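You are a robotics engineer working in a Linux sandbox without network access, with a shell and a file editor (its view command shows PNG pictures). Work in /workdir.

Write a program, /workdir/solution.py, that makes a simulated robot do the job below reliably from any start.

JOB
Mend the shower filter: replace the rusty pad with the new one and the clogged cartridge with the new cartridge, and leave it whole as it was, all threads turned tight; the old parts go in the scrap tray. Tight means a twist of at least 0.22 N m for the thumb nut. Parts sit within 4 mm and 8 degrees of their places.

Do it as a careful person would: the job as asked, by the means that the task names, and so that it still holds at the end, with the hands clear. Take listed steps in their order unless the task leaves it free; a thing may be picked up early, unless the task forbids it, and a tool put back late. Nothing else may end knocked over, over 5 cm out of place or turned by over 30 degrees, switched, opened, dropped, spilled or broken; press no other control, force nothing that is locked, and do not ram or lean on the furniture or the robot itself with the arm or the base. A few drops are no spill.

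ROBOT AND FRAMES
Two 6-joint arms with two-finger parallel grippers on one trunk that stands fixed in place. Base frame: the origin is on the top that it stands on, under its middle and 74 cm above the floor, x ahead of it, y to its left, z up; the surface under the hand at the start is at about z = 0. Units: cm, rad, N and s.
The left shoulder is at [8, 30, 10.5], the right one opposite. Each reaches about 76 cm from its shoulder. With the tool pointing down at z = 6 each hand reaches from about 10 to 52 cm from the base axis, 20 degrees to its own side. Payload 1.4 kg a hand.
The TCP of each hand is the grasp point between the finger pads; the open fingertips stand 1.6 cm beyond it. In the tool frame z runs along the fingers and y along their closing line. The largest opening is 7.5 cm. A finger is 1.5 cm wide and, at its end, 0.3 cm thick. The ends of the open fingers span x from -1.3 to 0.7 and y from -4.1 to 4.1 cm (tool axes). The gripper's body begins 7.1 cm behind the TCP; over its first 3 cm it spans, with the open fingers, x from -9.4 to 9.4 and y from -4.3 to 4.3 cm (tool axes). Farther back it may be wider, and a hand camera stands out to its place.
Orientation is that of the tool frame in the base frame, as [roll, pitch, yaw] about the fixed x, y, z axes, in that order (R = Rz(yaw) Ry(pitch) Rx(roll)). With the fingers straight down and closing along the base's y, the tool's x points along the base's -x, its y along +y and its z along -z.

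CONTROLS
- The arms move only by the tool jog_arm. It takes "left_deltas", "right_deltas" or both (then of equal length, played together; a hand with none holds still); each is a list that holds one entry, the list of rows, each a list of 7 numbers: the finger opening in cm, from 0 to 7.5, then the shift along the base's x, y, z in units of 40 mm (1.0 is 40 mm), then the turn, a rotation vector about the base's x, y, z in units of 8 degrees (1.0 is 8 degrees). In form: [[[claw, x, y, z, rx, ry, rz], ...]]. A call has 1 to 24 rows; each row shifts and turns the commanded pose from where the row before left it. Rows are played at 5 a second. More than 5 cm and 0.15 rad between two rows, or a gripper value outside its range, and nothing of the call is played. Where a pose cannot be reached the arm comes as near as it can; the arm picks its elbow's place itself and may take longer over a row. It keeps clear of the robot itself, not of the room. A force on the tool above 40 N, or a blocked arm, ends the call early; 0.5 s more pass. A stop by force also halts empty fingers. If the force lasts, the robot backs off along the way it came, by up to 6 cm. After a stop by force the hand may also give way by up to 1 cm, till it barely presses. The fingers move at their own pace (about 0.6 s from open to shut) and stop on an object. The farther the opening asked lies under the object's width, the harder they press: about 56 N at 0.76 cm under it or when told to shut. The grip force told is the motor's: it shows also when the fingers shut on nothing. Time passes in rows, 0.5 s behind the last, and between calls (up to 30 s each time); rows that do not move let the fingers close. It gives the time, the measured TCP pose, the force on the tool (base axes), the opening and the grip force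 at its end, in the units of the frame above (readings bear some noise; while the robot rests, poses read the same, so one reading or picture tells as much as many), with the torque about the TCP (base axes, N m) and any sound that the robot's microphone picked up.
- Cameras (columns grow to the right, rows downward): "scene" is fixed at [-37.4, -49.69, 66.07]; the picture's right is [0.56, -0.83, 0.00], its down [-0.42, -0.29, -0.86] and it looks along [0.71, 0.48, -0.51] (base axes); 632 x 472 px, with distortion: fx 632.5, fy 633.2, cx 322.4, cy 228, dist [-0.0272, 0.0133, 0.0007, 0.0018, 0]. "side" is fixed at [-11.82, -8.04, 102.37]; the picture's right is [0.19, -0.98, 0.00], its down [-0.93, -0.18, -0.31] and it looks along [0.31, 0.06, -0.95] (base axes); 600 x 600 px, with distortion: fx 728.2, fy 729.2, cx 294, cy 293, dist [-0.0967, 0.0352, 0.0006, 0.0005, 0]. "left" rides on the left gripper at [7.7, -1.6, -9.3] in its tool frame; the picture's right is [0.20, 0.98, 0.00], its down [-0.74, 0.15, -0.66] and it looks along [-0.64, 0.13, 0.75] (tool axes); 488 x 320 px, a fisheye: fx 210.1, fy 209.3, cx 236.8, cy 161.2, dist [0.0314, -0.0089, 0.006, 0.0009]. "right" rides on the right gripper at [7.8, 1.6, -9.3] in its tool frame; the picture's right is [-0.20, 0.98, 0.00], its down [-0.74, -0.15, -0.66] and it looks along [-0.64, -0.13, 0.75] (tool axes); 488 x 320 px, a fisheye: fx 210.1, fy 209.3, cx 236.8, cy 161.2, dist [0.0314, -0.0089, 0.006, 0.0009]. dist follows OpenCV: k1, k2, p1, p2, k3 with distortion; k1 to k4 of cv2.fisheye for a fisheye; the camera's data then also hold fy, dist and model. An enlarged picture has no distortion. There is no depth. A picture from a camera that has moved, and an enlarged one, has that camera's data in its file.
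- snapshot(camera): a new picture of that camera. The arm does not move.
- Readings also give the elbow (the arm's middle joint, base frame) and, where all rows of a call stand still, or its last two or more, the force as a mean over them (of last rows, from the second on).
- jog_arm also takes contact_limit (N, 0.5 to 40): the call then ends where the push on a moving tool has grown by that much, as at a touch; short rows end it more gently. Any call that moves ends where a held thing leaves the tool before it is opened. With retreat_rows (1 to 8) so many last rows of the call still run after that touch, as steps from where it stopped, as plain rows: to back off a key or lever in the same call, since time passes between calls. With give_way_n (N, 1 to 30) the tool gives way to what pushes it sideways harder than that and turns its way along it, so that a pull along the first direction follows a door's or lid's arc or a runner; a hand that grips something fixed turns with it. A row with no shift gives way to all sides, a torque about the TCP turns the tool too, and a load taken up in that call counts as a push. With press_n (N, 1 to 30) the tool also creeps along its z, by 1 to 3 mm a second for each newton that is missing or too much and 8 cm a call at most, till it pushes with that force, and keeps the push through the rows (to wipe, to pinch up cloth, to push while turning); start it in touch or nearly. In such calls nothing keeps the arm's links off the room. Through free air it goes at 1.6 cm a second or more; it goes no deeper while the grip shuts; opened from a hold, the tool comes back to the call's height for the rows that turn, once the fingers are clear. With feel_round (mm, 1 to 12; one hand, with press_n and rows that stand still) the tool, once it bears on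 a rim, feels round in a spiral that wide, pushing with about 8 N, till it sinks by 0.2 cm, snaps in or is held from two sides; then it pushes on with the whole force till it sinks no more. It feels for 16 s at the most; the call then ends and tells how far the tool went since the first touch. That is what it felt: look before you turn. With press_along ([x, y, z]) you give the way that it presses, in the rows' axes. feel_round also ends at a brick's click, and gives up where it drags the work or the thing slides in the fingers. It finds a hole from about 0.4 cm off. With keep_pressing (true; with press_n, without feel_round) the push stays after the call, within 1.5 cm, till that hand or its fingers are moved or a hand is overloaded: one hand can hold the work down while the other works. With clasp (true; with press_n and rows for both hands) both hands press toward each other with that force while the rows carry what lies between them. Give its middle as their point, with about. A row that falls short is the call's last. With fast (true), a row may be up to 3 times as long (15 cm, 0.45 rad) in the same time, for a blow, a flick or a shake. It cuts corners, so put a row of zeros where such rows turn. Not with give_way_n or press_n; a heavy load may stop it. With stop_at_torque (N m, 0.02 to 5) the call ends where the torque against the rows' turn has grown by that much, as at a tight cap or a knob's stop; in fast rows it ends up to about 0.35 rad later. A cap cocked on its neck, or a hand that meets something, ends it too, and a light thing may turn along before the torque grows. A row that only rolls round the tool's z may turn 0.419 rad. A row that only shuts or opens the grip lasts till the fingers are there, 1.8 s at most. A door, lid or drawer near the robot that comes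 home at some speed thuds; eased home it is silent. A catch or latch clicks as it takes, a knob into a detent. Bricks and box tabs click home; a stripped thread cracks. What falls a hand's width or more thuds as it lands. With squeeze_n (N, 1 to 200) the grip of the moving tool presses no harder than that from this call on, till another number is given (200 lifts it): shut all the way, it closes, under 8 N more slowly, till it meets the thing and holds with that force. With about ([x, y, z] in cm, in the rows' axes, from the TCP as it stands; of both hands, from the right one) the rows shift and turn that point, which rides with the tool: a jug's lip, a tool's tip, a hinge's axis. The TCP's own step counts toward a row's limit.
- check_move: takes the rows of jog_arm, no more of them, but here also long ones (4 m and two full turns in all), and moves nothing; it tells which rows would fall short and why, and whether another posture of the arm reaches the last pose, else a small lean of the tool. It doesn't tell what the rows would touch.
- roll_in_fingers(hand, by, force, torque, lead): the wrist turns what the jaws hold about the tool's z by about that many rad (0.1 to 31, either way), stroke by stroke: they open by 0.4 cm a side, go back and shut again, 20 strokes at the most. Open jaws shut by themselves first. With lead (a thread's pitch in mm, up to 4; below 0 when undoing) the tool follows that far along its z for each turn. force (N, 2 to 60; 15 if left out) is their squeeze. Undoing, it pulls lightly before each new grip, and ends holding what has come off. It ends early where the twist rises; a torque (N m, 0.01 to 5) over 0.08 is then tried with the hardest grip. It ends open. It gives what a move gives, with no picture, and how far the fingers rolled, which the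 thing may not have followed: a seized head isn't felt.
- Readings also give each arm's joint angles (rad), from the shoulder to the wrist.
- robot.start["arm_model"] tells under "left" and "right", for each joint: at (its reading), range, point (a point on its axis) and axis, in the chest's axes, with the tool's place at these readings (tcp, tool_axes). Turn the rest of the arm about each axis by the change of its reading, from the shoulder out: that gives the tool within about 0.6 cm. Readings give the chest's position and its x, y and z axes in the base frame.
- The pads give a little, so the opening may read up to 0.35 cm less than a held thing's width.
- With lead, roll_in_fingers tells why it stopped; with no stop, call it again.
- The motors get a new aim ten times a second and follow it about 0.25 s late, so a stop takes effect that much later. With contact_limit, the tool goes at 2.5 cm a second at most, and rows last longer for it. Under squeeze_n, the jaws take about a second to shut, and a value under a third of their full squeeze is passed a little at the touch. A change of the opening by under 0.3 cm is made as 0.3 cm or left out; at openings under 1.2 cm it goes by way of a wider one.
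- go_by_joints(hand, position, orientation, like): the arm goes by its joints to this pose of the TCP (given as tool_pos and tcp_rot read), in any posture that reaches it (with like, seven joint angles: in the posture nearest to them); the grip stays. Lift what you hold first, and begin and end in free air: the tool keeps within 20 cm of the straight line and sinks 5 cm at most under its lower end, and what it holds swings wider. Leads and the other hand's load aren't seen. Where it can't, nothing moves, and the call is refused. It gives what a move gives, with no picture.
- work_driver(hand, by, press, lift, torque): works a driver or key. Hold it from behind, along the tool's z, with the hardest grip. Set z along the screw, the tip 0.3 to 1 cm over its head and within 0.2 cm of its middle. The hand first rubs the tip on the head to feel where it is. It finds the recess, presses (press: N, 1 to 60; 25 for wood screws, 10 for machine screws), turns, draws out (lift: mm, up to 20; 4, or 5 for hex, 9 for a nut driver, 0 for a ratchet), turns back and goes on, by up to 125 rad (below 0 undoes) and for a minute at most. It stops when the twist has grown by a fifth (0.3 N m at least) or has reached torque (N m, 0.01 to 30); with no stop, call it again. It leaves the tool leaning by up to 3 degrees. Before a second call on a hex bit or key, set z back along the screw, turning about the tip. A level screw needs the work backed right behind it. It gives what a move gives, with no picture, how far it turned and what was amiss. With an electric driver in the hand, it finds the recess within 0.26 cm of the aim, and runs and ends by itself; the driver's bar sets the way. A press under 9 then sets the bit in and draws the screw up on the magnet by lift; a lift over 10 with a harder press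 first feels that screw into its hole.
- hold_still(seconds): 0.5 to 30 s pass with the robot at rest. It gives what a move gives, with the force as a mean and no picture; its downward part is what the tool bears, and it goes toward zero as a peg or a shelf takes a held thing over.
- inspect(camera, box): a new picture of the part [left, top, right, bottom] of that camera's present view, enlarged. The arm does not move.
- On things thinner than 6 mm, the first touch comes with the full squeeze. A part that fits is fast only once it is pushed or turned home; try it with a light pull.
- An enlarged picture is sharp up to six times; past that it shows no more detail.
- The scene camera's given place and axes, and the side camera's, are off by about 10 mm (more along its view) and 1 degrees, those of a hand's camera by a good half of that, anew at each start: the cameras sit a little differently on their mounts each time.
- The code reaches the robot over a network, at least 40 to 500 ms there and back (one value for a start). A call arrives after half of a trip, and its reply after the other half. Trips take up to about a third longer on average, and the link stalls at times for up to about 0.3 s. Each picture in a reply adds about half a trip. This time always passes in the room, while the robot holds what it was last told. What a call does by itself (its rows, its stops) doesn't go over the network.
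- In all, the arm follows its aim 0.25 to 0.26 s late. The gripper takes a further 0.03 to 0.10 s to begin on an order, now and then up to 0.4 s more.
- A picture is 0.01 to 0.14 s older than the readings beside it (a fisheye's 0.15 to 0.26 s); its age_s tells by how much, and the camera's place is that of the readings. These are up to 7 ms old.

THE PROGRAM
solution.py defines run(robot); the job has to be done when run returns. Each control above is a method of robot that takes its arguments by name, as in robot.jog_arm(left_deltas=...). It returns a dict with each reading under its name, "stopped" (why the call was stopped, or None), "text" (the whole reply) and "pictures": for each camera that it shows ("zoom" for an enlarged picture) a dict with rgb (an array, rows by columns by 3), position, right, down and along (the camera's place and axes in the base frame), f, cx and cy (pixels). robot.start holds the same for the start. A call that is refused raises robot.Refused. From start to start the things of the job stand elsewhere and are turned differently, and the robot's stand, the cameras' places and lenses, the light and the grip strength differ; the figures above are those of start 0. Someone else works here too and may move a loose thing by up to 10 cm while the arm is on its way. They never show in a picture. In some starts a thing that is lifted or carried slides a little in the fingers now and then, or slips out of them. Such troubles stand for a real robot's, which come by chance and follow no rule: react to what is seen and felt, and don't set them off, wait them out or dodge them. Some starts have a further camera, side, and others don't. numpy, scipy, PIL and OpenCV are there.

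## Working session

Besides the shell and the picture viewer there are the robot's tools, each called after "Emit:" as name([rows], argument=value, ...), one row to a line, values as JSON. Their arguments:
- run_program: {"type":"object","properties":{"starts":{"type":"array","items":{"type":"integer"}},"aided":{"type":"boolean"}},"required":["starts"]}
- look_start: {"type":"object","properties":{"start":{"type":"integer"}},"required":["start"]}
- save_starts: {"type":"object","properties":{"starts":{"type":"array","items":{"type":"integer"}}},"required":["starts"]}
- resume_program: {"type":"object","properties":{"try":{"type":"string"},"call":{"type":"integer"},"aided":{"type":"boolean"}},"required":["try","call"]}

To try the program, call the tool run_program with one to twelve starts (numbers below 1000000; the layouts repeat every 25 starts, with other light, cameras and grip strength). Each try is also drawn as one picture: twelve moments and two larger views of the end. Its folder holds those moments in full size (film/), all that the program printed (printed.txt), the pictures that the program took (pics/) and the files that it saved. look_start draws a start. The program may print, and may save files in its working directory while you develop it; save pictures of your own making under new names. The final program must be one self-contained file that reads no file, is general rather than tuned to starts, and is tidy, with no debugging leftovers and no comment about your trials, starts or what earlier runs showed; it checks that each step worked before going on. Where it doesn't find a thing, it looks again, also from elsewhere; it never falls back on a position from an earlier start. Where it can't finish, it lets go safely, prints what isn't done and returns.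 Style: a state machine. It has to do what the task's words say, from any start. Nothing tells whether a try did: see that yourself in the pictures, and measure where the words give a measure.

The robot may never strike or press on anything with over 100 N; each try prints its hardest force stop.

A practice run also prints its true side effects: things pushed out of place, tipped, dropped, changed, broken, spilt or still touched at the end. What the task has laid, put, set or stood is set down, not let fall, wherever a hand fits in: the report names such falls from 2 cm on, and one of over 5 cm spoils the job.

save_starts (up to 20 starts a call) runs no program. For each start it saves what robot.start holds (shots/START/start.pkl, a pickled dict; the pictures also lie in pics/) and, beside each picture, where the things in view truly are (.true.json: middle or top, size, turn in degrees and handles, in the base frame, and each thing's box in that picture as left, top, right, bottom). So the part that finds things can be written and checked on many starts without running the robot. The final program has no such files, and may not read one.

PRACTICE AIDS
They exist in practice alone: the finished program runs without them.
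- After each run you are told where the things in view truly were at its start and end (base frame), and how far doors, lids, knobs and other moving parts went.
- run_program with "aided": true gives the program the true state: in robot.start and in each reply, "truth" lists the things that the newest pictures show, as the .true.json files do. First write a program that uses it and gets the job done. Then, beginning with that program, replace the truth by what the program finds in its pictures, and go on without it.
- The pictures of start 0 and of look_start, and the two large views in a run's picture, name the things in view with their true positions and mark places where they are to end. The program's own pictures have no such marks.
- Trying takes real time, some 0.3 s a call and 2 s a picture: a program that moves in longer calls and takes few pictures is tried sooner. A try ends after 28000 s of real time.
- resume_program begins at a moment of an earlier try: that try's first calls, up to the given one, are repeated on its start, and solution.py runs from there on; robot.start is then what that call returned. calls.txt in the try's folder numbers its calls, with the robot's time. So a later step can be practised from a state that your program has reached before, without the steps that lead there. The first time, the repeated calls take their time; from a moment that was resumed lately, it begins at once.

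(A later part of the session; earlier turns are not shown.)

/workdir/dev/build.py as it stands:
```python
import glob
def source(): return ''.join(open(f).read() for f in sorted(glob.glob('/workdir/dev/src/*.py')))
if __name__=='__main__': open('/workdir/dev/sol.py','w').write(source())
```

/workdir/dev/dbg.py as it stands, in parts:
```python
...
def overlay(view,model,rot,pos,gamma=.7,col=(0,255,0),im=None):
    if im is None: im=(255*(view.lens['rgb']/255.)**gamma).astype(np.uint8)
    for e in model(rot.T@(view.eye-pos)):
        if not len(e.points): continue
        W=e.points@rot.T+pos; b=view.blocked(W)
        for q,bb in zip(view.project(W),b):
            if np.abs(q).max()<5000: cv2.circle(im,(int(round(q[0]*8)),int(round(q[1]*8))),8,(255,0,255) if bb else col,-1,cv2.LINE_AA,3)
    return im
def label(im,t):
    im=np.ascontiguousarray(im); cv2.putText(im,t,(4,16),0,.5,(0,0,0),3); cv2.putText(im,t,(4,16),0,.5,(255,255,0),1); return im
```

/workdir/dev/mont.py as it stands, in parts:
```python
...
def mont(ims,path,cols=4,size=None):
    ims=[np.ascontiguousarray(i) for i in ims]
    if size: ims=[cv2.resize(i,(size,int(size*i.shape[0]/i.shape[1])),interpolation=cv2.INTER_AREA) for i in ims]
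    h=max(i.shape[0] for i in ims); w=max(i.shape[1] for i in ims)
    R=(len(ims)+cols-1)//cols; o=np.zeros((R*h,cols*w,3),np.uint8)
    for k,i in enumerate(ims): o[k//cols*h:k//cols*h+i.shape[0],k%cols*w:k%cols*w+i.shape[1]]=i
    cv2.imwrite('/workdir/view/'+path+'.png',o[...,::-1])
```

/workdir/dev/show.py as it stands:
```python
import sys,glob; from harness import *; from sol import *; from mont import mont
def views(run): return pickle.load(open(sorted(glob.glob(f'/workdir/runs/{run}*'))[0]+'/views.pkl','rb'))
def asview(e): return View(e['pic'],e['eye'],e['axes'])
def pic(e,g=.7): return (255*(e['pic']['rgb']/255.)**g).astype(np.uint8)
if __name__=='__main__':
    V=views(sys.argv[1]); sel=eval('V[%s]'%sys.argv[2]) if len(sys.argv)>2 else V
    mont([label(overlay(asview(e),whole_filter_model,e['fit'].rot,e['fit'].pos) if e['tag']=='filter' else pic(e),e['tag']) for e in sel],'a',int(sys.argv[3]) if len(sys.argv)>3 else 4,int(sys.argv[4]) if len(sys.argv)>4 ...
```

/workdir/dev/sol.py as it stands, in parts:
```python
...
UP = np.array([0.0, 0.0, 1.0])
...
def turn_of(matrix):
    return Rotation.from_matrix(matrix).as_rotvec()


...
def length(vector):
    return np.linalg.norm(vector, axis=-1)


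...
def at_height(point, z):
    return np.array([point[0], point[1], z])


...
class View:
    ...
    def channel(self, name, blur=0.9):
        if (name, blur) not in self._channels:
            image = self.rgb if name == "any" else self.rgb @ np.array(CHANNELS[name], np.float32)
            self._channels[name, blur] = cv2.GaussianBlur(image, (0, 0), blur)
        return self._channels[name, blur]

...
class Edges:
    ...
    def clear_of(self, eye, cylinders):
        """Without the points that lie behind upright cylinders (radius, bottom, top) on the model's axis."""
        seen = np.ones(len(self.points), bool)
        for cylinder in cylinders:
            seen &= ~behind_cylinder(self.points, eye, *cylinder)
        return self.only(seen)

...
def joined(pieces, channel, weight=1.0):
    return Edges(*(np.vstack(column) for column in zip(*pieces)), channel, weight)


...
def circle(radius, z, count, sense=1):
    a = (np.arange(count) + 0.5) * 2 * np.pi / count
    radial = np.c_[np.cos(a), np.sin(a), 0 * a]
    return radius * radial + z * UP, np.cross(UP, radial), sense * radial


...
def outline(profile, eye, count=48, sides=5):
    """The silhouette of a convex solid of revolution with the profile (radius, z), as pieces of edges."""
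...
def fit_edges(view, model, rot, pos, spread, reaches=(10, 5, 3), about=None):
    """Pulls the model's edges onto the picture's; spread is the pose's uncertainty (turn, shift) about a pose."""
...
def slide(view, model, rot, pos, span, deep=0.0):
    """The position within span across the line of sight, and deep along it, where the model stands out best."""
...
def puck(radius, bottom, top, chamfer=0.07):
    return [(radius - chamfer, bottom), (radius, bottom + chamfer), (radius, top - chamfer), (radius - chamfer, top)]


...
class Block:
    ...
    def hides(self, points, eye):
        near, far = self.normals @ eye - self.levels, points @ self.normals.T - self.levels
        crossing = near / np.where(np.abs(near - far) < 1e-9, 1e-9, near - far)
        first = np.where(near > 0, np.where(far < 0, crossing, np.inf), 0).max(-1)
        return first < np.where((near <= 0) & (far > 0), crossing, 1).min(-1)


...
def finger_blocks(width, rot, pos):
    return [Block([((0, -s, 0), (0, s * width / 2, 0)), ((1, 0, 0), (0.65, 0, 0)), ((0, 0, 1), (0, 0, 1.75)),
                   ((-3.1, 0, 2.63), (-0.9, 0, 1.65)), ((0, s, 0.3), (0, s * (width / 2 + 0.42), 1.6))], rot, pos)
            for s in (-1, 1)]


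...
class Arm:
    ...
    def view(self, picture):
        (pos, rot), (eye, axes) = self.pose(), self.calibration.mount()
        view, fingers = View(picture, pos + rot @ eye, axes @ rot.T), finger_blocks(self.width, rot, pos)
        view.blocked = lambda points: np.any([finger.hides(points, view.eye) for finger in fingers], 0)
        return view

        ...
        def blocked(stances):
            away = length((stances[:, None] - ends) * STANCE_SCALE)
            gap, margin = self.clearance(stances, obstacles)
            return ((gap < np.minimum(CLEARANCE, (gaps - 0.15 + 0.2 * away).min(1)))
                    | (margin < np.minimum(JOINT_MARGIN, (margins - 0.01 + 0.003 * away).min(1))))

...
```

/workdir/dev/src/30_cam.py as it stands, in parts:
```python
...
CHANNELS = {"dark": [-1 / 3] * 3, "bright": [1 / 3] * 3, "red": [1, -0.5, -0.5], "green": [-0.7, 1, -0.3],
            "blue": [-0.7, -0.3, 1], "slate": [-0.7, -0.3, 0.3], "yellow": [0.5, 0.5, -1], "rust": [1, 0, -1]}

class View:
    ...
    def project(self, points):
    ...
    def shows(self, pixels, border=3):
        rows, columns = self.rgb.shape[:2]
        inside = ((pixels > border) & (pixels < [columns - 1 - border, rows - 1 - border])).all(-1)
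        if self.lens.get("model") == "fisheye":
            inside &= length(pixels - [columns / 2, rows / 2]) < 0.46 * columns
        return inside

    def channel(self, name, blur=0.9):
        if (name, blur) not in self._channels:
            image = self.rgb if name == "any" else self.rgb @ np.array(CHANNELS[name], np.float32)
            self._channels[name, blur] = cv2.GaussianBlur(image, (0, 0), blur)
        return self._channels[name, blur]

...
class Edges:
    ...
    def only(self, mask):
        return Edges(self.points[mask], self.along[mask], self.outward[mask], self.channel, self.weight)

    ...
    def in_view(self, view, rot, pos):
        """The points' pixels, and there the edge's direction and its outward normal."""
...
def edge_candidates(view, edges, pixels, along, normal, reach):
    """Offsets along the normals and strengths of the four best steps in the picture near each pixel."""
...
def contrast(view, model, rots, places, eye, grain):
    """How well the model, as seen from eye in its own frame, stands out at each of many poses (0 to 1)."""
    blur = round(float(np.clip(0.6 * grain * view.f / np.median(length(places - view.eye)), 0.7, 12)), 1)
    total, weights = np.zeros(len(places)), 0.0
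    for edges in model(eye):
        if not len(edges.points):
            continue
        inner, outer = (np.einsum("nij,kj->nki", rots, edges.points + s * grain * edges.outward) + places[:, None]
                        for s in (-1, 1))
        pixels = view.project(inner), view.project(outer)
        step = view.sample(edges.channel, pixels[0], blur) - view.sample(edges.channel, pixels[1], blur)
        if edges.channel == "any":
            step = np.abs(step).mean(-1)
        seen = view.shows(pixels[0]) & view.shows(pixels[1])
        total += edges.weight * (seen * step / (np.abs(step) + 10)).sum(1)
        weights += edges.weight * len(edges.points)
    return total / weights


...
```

View /workdir/view/a.png

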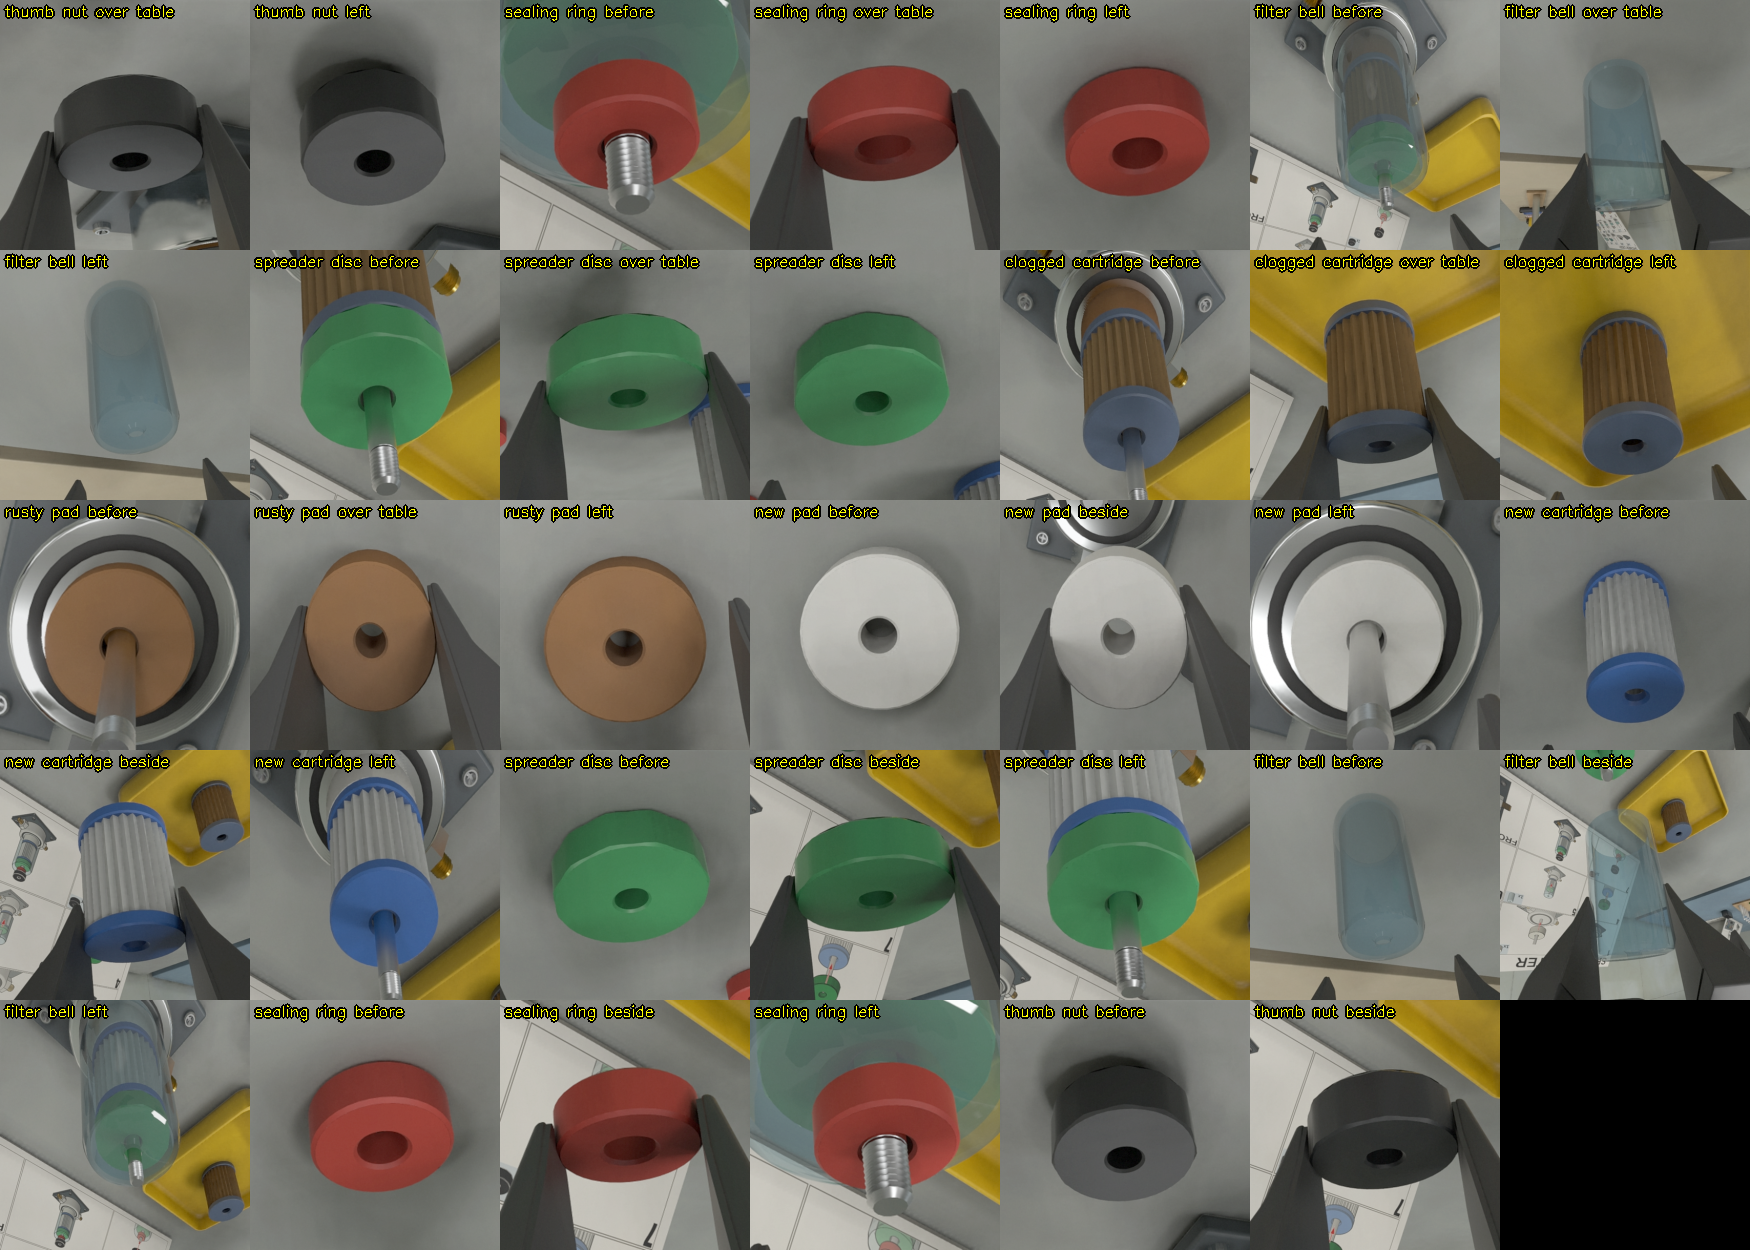

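```bash
cd /workdir/dev; cat > m1.py <<'E'
from show import *
def hole(r,z,count=16,ch="bright",w=1.0): return joined([circle(r,z,count,-1)],ch,w)
def near_rim(radius,z,eye,count=48):
    p,a,o=circle(radius,z,count); k=(o@eye)>radius*1.3
    return p[k],a[k],o[k]
def nut_model(eye,n=48):
    return [joined(outline(puck(1.77,.5,1.8,.1),eye,n,4),"dark"), hole(.42,1.75,n//3), joined([near_rim(1.73,1.76,eye,n)],"bright",.5)]
def ring_model(eye,n=48):
    return [joined(outline(puck(1.3,0,.9),eye,n,4),"red"), hole(.47,.87,n//3)]
def disc_model(eye,n=48):
    return [joined(outline(puck(2.21,0,1.2),eye,n,4),"green"), hole(.5,1.17,n//3)]
def cart_model(eye,n=48):
    return [joined(outline(puck(2.2,5.5,6),eye,n,2),"blue"), joined(outline(puck(2.2,0,.5),eye,n,2),"blue").clear_of(eye,[(2.05,.5,5.5),(2.25,5.5,6)]),hole(.5,5.97,n//3)]
def pad_model(eye,n=48):
    return [joined(outline(puck(2.15,0,2),eye,n,4),"bright"), hole(.5,1.97,n//3)]
def bell_model(eye,n=48):
    return [joined(outline(puck(2.9,0,10.2,.3),eye,n,16),"blue")]
M={'thumb nut':nut_model,'sealing ring':ring_model,'spreader disc':disc_model,'new cartridge':cart_model,'new pad':pad_model,'filter bell':bell_model}
H={'thumb nut':1.8,'sealing ring':.9,'spreader disc':1.2,'new cartridge':6,'new pad':2,'filter bell':10.2}
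def fullview(e):
    v=asview(e); p,R=e['pose']; F=finger_blocks(e['width'],R,p); v.blocked=lambda P: np.any([f.hides(P,v.eye) for f in F],0); return v
if __name__=='__main__':
    V=views('013')+views('014')+views('017')+views('018'); ims=[]
    for e in V:
        n=e.get('name')
        if n not in M or not any(e['tag'].endswith(t) for t in sys.argv[1].split(',')): continue
        v=fullview(e); m=M[n]; T=np.array(e['truth']['centre'])-H[n]/2*UP
        p=slide(v,m,np.eye(3),e['base'],1.0)
        held=any(e['tag'].endswith(t) for t in ('held','beside','over table',' on'))
        f=fit_edges(v,m,np.eye(3),p,[.1,.1,.001,1,1,1] if held else [.01,.01,.001,1,1,.15],(20,10,5,3),about=(np.eye(3),e['base']))
        C=np.linalg.inv(f.information+np.diag([100,100,1e6,1,1,1]))
        print('%-28s'%e['tag'],'%.2f'%f.score,np.array(f.shares),'fit-true',(f.pos+f.rot@UP*H[n]/2-T-H[n]/2*UP),'nom-true',e['base']-T,'tilt',np.degrees(turn_of(f.rot))[:2],e['truth']['tilt'],'sd',np.sqrt(np.diag(C))[[0,1,3,4,5]])
        ims.append(label(overlay(v,m,f.rot,f.pos),e['tag']))
    mont(ims,'a',4,440)
E
python3 m1.py "beside,over table"
```

```text
thumb nut over table         0.19 [0.19 0.38 0.  ] fit-true [0.29 0.87 0.57] nom-true [-0.16 -0.22 -0.08] tilt [ 4.97 -3.88] 1 sd [0.01 0.02 0.08 0.12 0.06]
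sealing ring over table      0.73 [0.87 0.31] fit-true [-0.85 -0.88 -0.12] nom-true [-0.87 -0.98 -0.11] tilt [-0.56  0.14] 0 sd [0.01 0.01 0.05 0.03 0.03]
filter bell over table       0.53 [0.53] fit-true [-1.49 -0.18 -0.11] nom-true [-1.39 -0.52 -0.04] tilt [-3.34 -0.43] 1 sd [0.03 0.01 0.04 0.07 0.03]
spreader disc over table     0.77 [0.88 0.44] fit-true [-0.74 -0.63  0.13] nom-true [-0.51 -0.56  0.03] tilt [0.08 0.83] 1 sd [0.01 0.01 0.04 0.02 0.03]
new pad beside               0.53 [0.45 0.62] fit-true [ 0.18 -0.31 -0.43] nom-true [ 0.24 -0.24 -0.13] tilt [-2.81 -5.18] 1 sd [0.03 0.03 0.06 0.07 0.09]
new cartridge beside         0.86 [0.96 0.93 0.5 ] fit-true [ 0.17 -0.19 -0.01] nom-true [ 0.19 -0.34  0.03] tilt [-0.19 -0.92] 1 sd [0.   0.   0.02 0.02 0.02]
spreader disc beside         0.83 [0.94 0.5 ] fit-true [ 0.12 -0.18  0.09] nom-true [ 0.14 -0.11 -0.  ] tilt [-0.88 -0.42] 1 sd [0.01 0.01 0.04 0.04 0.03]
filter bell beside           0.55 [0.55] fit-true [-0.    0.06 -0.46] nom-true [ 0.14 -0.38 -0.16] tilt [-3.94 -3.1 ] 1 sd [0.02 0.02 0.07 0.07 0.04]
sealing ring beside          0.78 [0.93 0.38] fit-true [ 0.01 -0.04 -0.05] nom-true [-0.  -0.1  0. ] tilt [ 0.3  -0.58] 1 sd [0.01 0.01 0.04 0.05 0.03]
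thumb nut beside             0.69 [0.83 0.81 0.25] fit-true [-0.07 -0.16  0.07] nom-true [ 0.21 -0.05 -0.01] tilt [-0.06 -1.55] 2 sd [0.01 0.01 0.03 0.03 0.02]
```

View /workdir/view/a.png

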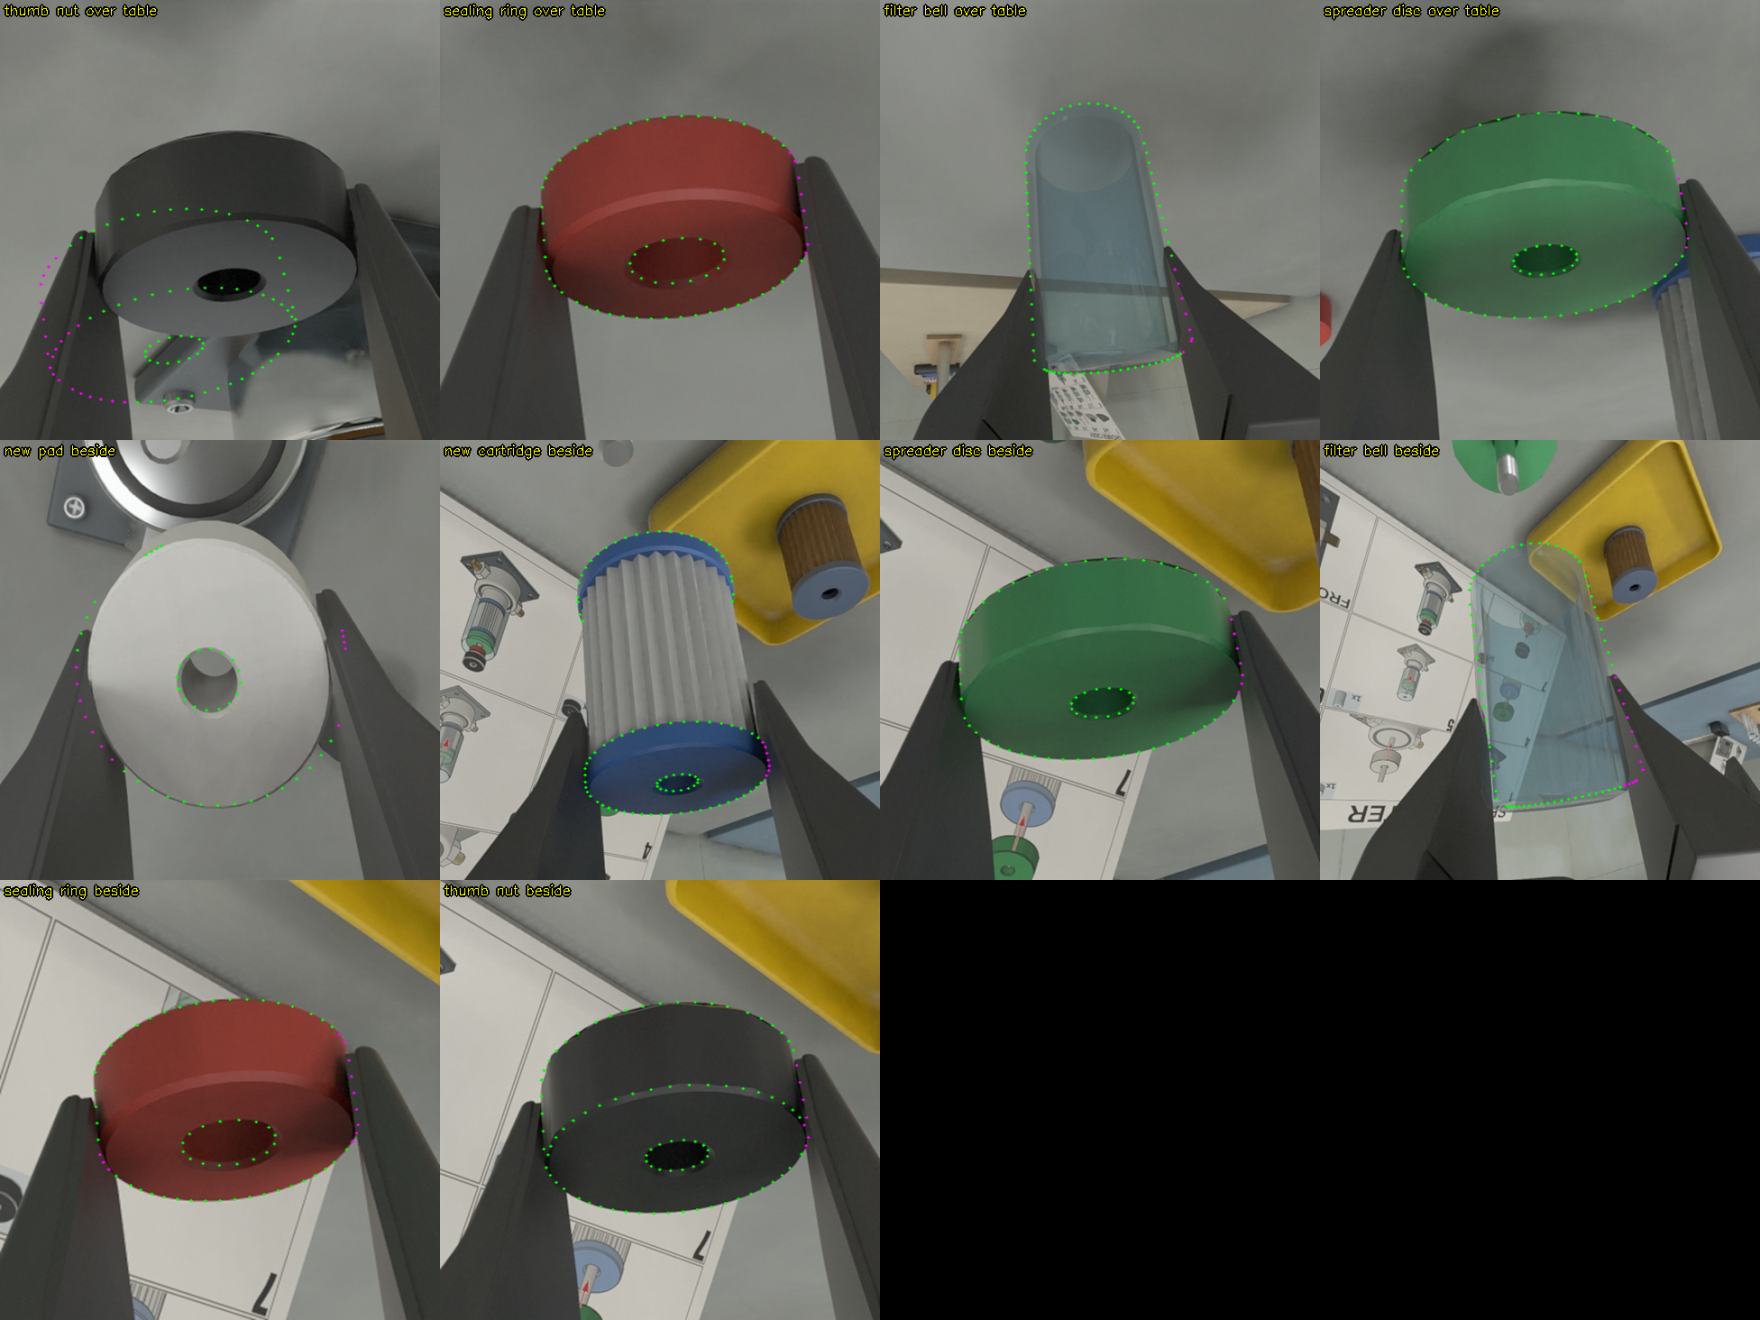

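```bash
cd /workdir/dev; cat > m2.py <<'E'
from m1 import *
V=views('013')+views('018'); ims=[]
for e in V:
    if e.get('name')=='filter bell' and e['tag'].split()[-1] in ('table','beside','before','left','held','on'):
        rgb=e['pic']['rgb'].astype(np.float32); L=rgb.mean(-1)
        c=cv2.GaussianBlur((rgb@np.array([-1,.3,.7],np.float32))/(L+15),(0,0),1.0)
        lo,hi=-.1,.3
        im=np.clip((c-lo)/(hi-lo)*255,0,255).astype(np.uint8); ims.append(label(np.dstack([im]*3),e['tag']))
mont(ims,'a',5,380)
E
python3 m2.py
```

```text
(no output)
```

View /workdir/view/a.png

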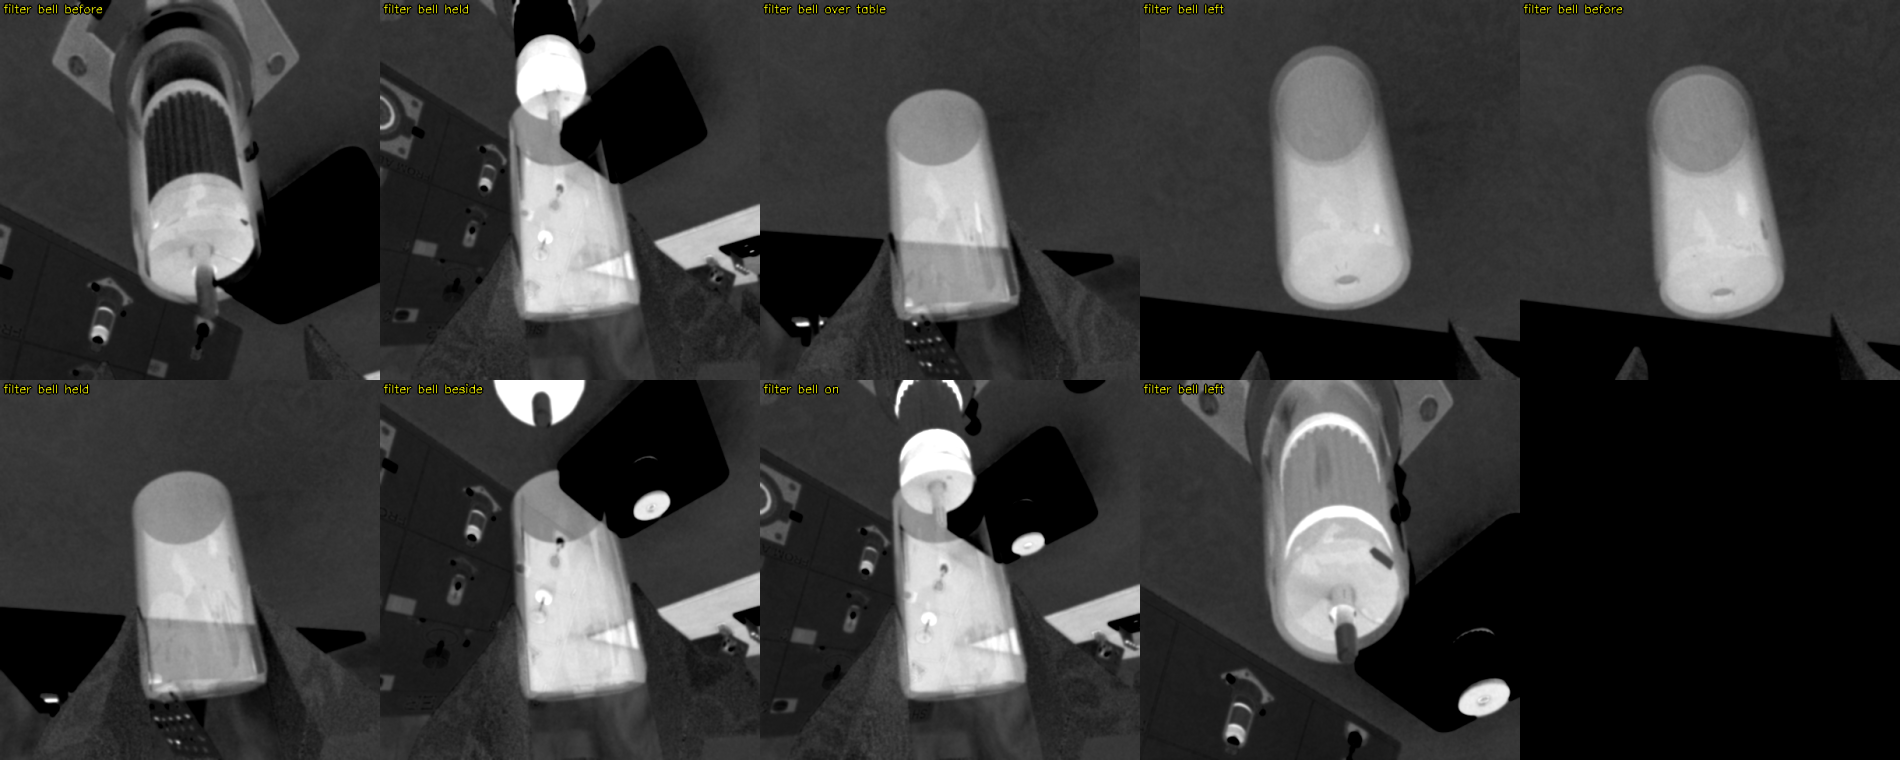

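```bash
cd /workdir/dev; python3 - <<'E'
import re
p='src/30_cam.py'; s=open(p).read()
s=s.replace('''"blue": [-0.7, -0.3, 1], "slate": [-0.7, -0.3, 0.3], "yellow": [0.5, 0.5, -1], "rust": [1, 0, -1]}''','''"blue": [-0.7, -0.3, 1], "slate": [-0.7, -0.3, 0.3], "yellow": [0.5, 0.5, -1], "rust": [1, 0, -1],
            "tint": [-1, 0.3, 0.7]}''')
s=s.replace('''            self._channels[name, blur] = cv2''','''            if name == "tint":
                image *= 150 / (self.rgb.mean(-1) + 25)
            self._channels[name, blur] = cv2''')
s=s.replace('''        seen = view.shows(pixels[0]) & view.shows(pixels[1])
''','''        seen = view.shows(pixels[0]) & view.shows(pixels[1])
        if len(places) < 1000:
            seen &= ~view.blocked(inner)
''')
open(p,'w').write(s)
E
python3 build.py; cat > m3.py <<'E'
from m1 import *
def far_rim(radius,z,eye,count,sense):
    p,a,o=circle(radius,z,count,sense); k=(p@at_height(eye,0))<-0.2*radius*length(eye[:2])
    return p[k],a[k],o[k]
def bell(r,top,ch):
    return lambda eye,n=48:[joined(outline(puck(r,0,top,ch),eye,n,16),"tint"),joined([far_rim(r,0,eye,n,-1)],"tint")]
def resid(v,m,f):
    out=[]
    for e in m(f.rot.T@(v.eye-f.pos)):
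        W=e.points@f.rot.T+f.pos; e=e.only(v.shows(v.project(W),4)&~v.blocked(W)); px,al,no=e.in_view(v,f.rot,f.pos); o,s=edge_candidates(v,e,px,al,no,4); out.append(o[:,0])
    return out
if __name__=='__main__':
  V=views('013')+views('018'); ims=[]
  for r,top in ((2.5,9.8),(2.55,9.9),(2.6,9.8),(2.6,9.9),(2.6,10),(2.65,9.9),(2.7,10)):
    print(r,top)
    for e in V:
      if e.get('name')=='filter bell' and (e['tag'].split()[-1] in ('table','beside','held','on') or e['base'][2]<1) and 'open' not in e['tag']:
        v=fullview(e); m=bell(r,top,.05); held=e['tag'].split()[-1] in ('table','beside','held','on'); T=np.array(e['truth']['centre'])
        f=fit_edges(v,m,np.eye(3),slide(v,m,np.eye(3),e['base'],1.),[.1,.1,.001,1,1,1],(20,10,5,3),about=(np.eye(3),e['base']))
        c=f.pos+f.rot@UP*5.1; p,R=e['pose']
        print('   %-24s %.2f'%(e['tag'],f.score),'c-true',c-T,'tool',R.T@(c-p),'tilt',np.degrees(turn_of(f.rot))[:2],'res',[round(float(np.median(np.abs(x))),2) for x in resid(v,m,f)])
        if (r,top)==(2.6,9.9): ims.append(label(overlay(v,m,f.rot,f.pos),e['tag']))
  mont(ims,'a',4,440)
E
python3 m3.py
```

```text
2.5 9.8
   filter bell held         0.39 c-true [-0.43 -0.42 -0.11] tool [1.2  0.32 1.76] tilt [ 2.56 -1.87] res [1.37, 2.62]
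   filter bell over table   0.36 c-true [-1.81  0.32 -0.13] tool [1.52 0.15 1.65] tilt [-6.79 -3.17] res [1.79, 0.58]
   filter bell left         0.48 c-true [-1.97  0.59  1.05] tool [4.73 0.13 6.65] tilt [-3.7  -0.73] res [0.93, 0.97]
   filter bell before       0.50 c-true [-2.07  0.61  1.06] tool [ 4.   -0.2   6.69] tilt [-3.98 -0.87] res [1.27, 0.84]
   filter bell held         0.45 c-true [-1.51  0.17 -0.12] tool [0.85 0.27 1.71] tilt [-4.79 -1.13] res [1.28, 1.09]
   filter bell beside       0.52 c-true [-0.54 -0.59 -0.12] tool [0.91 0.29 1.56] tilt [ 2.61 -5.66] res [2.02, 0.35]
   filter bell on           0.42 c-true [-0.48 -0.32 -0.02] tool [0.72 0.31 1.63] tilt [ 2.24 -2.45] res [1.07, 2.05]
2.55 9.9
   filter bell held         0.51 c-true [-0.51 -0.46 -0.28] tool [1.36 0.36 1.87] tilt [ 3.29 -5.19] res [1.37, 0.45]
   filter bell over table   0.56 c-true [-1.74  0.24  0.21] tool [1.27 0.17 1.41] tilt [-3.19 -0.99] res [1.37, 0.16]
   filter bell left         0.48 c-true [-1.88  0.41  0.8 ] tool [4.68 0.11 6.96] tilt [-3.34 -0.51] res [0.95, 1.0]
   filter bell before       0.47 c-true [-1.99  0.43  0.83] tool [ 3.95 -0.23  6.98] tilt [-3.67 -0.63] res [1.12, 0.72]
   filter bell held         0.40 c-true [-1.63  0.18  0.06] tool [0.82 0.17 1.52] tilt [-3.9  -0.43] res [2.67, 0.2]
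   filter bell beside       0.56 c-true [-0.43 -0.46 -0.22] tool [0.81 0.28 1.73] tilt [ 2.1  -5.27] res [1.42, 0.39]
   filter bell on           0.47 c-true [-0.58 -0.43 -0.15] tool [0.91 0.33 1.68] tilt [ 3.1  -5.64] res [1.76, 0.62]
2.6 9.8
   filter bell held         0.61 c-true [-0.4  -0.34 -0.18] tool [1.17 0.34 1.87] tilt [ 1.45 -3.81] res [1.03, 0.38]
   filter bell over table   0.52 c-true [-1.77  0.16 -0.14] tool [1.4  0.1  1.74] tilt [-5.18 -2.31] res [1.49, 0.24]
   filter bell left         0.42 c-true [-1.78  0.25  0.74] tool [4.55 0.11 7.12] tilt [-2.02  0.18] res [1.13, 1.35]
   filter bell before       0.51 c-true [-1.85  0.1   0.69] tool [ 3.71 -0.3   7.28] tilt [-1.39  0.08] res [1.14, 1.2]
   filter bell held         0.52 c-true [-1.76  0.26 -0.15] tool [1.05 0.1  1.63] tilt [-5.66 -1.98] res [1.36, 0.19]
   filter bell beside       0.59 c-true [-0.31 -0.35 -0.24] tool [0.68 0.25 1.82] tilt [ 0.95 -4.38] res [1.09, 0.32]
   filter bell on           0.43 c-true [-0.53 -0.39 -0.06] tool [0.82 0.31 1.63] tilt [ 1.62 -5.04] res [1.98, 0.31]
2.6 9.9
   filter bell held         0.58 c-true [-0.39 -0.33 -0.3 ] tool [1.21 0.34 1.98] tilt [ 2.13 -4.42] res [1.08, 0.29]
   filter bell over table   0.54 c-true [-1.72  0.18  0.22] tool [1.21 0.15 1.44] tilt [-2.47 -0.7 ] res [1.49, 0.26]
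   filter bell left         0.43 c-true [-1.77  0.15  0.59] tool [4.55 0.07 7.3 ] tilt [-1.88  0.02] res [1.13, 1.02]
   filter bell before       0.50 c-true [-1.86  0.12  0.61] tool [ 3.78 -0.29  7.34] tilt [-2.15 -0.15] res [1.21, 1.07]
   filter bell held         0.48 c-true [-1.74  0.22 -0.23] tool [1.05 0.1  1.73] tilt [-6.1  -2.24] res [1.63, 0.23]
   filter bell beside       0.53 c-true [-0.33 -0.36 -0.25] tool [0.7  0.26 1.82] tilt [ 1.19 -4.75] res [1.61, 0.16]
   filter bell on           0.47 c-true [-0.48 -0.32 -0.15] tool [0.79 0.31 1.75] tilt [ 1.97 -5.02] res [2.09, 0.33]
2.6 10
   filter bell held         0.54 c-true [-0.38 -0.31 -0.41] tool [1.26 0.34 2.08] tilt [ 2.8  -5.03] res [1.17, 0.26]
   filter bell over table   0.54 c-true [-1.7   0.11  0.1 ] tool [1.21 0.13 1.58] tilt [-2.93 -0.98] res [1.52, 0.25]
   filter bell left         0.45 c-true [-1.8   0.23  0.55] tool [4.64 0.09 7.28] tilt [-2.97 -0.31] res [0.96, 1.15]
   filter bell before       0.46 c-true [-1.89  0.21  0.57] tool [ 3.88 -0.26  7.33] tilt [-3.21 -0.41] res [1.08, 0.92]
   filter bell held         0.55 c-true [-1.71  0.21  0.1 ] tool [0.86 0.12 1.45] tilt [-3.43 -0.59] res [1.39, 0.1]
   filter bell beside       0.56 c-true [-0.31 -0.32 -0.32] tool [0.7  0.26 1.9 ] tilt [ 1.5  -4.81] res [1.39, 0.26]
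   filter bell on           0.52 c-true [-0.45 -0.28 -0.25] tool [0.8  0.31 1.87] tilt [ 2.51 -5.28] res [1.78, 0.56]
2.65 9.9
   filter bell held         0.56 c-true [-0.27 -0.2  -0.3 ] tool [1.07 0.31 2.07] tilt [ 0.91 -3.45] res [1.0, 0.35]
   filter bell over table   0.51 c-true [-1.68  0.08  0.25] tool [1.1  0.13 1.47] tilt [-1.17 -0.17] res [1.28, 0.53]
   filter bell left         0.39 c-true [-1.68  0.07  0.48] tool [4.5  0.09 7.44] tilt [-1.56  0.32] res [1.04, 1.62]
   filter bell before       0.54 c-true [-1.76 -0.08  0.45] tool [ 3.66 -0.32  7.59] tilt [-1.    0.13] res [1.06, 1.16]
   filter bell held         0.49 c-true [-1.69  0.11 -0.25] tool [0.95 0.08 1.8 ] tilt [-5.08 -1.7 ] res [1.31, 0.24]
   filter bell beside       0.62 c-true [-0.19 -0.22 -0.35] tool [0.58 0.22 2.  ] tilt [ 0.42 -4.04] res [1.05, 0.55]
   filter bell on           0.43 c-true [-0.48 -0.37 -0.19] tool [0.84 0.28 1.77] tilt [ 1.36 -5.68] res [1.65, 0.91]
2.7 10
   filter bell held         0.57 c-true [-0.16 -0.07 -0.42] tool [0.98 0.29 2.25] tilt [ 0.39 -3.13] res [1.07, 0.28]
   filter bell over table   0.56 c-true [-1.59 -0.1   0.17] tool [0.97 0.11 1.63] tilt [-0.2   0.39] res [0.95, 0.62]
   filter bell left         0.42 c-true [-1.54 -0.16  0.19] tool [4.41 0.09 7.83] tilt [-0.75  0.72] res [1.13, 1.44]
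   filter bell before       0.55 c-true [-1.66 -0.28  0.21] tool [ 3.6  -0.35  7.91] tilt [-0.58  0.34] res [1.02, 1.32]
   filter bell held         0.62 c-true [-1.56 -0.09  0.19] tool [0.53 0.09 1.53] tilt [0.01 1.25] res [0.86, 0.48]
   filter bell beside       0.69 c-true [-0.11 -0.25 -0.24] tool [0.5  0.14 1.92] tilt [-0.34 -2.47] res [0.83, 0.53]
   filter bell on           0.57 c-true [-0.32 -0.47 -0.36] tool [0.92 0.09 1.92] tilt [ 3.88 -4.63] res [1.26, 0.3]
```

View /workdir/view/a.png

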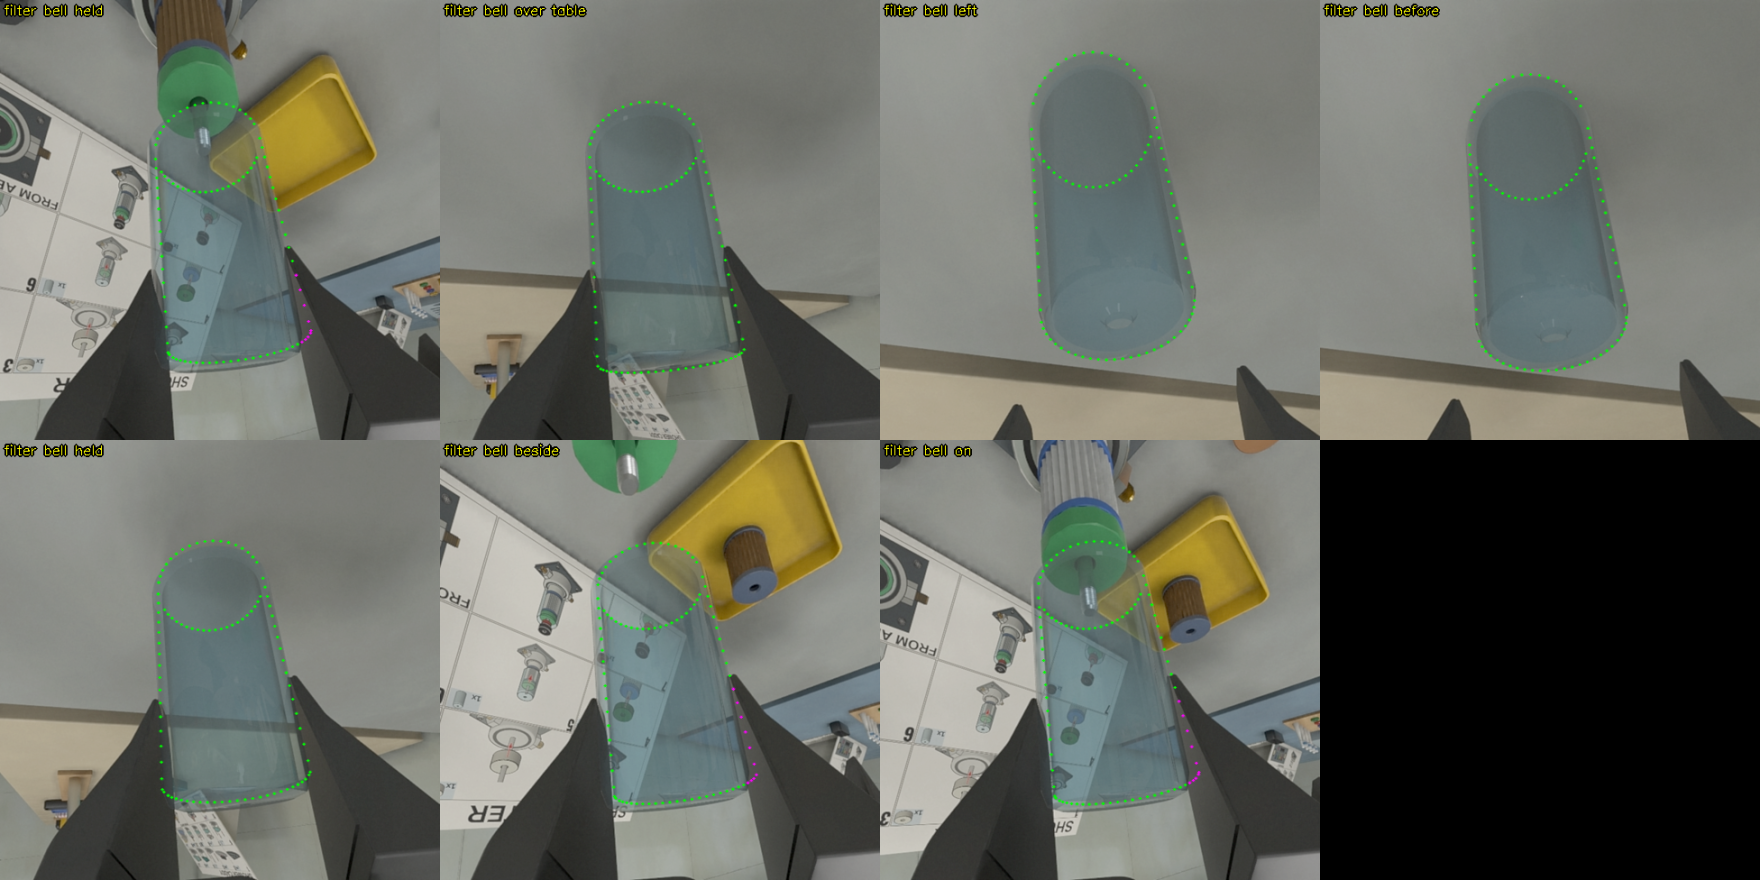

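```bash
cd /workdir/dev; cat > m4.py <<'E'
from m3 import *
V=views('013')+views('018'); ims=[]
for e in V:
    if e.get('name')=='filter bell' and (e['tag'].split()[-1] in ('table','held') or (e['base'][2]<1 and 'before' in e['tag'])):
        v=fullview(e); c=v.channel('tint',.7); g=np.hypot(cv2.Sobel(c,cv2.CV_32F,1,0),cv2.Sobel(c,cv2.CV_32F,0,1))
        im=np.clip(g*7,0,255).astype(np.uint8); im=cv2.resize(im[50:450,120:400],None,fx=2,fy=2,interpolation=cv2.INTER_CUBIC); ims.append(label(np.dstack([im]*3),e['tag']))
mont(ims[1:],'a',3)
E
python3 m4.py
```

```text
(no output)
```

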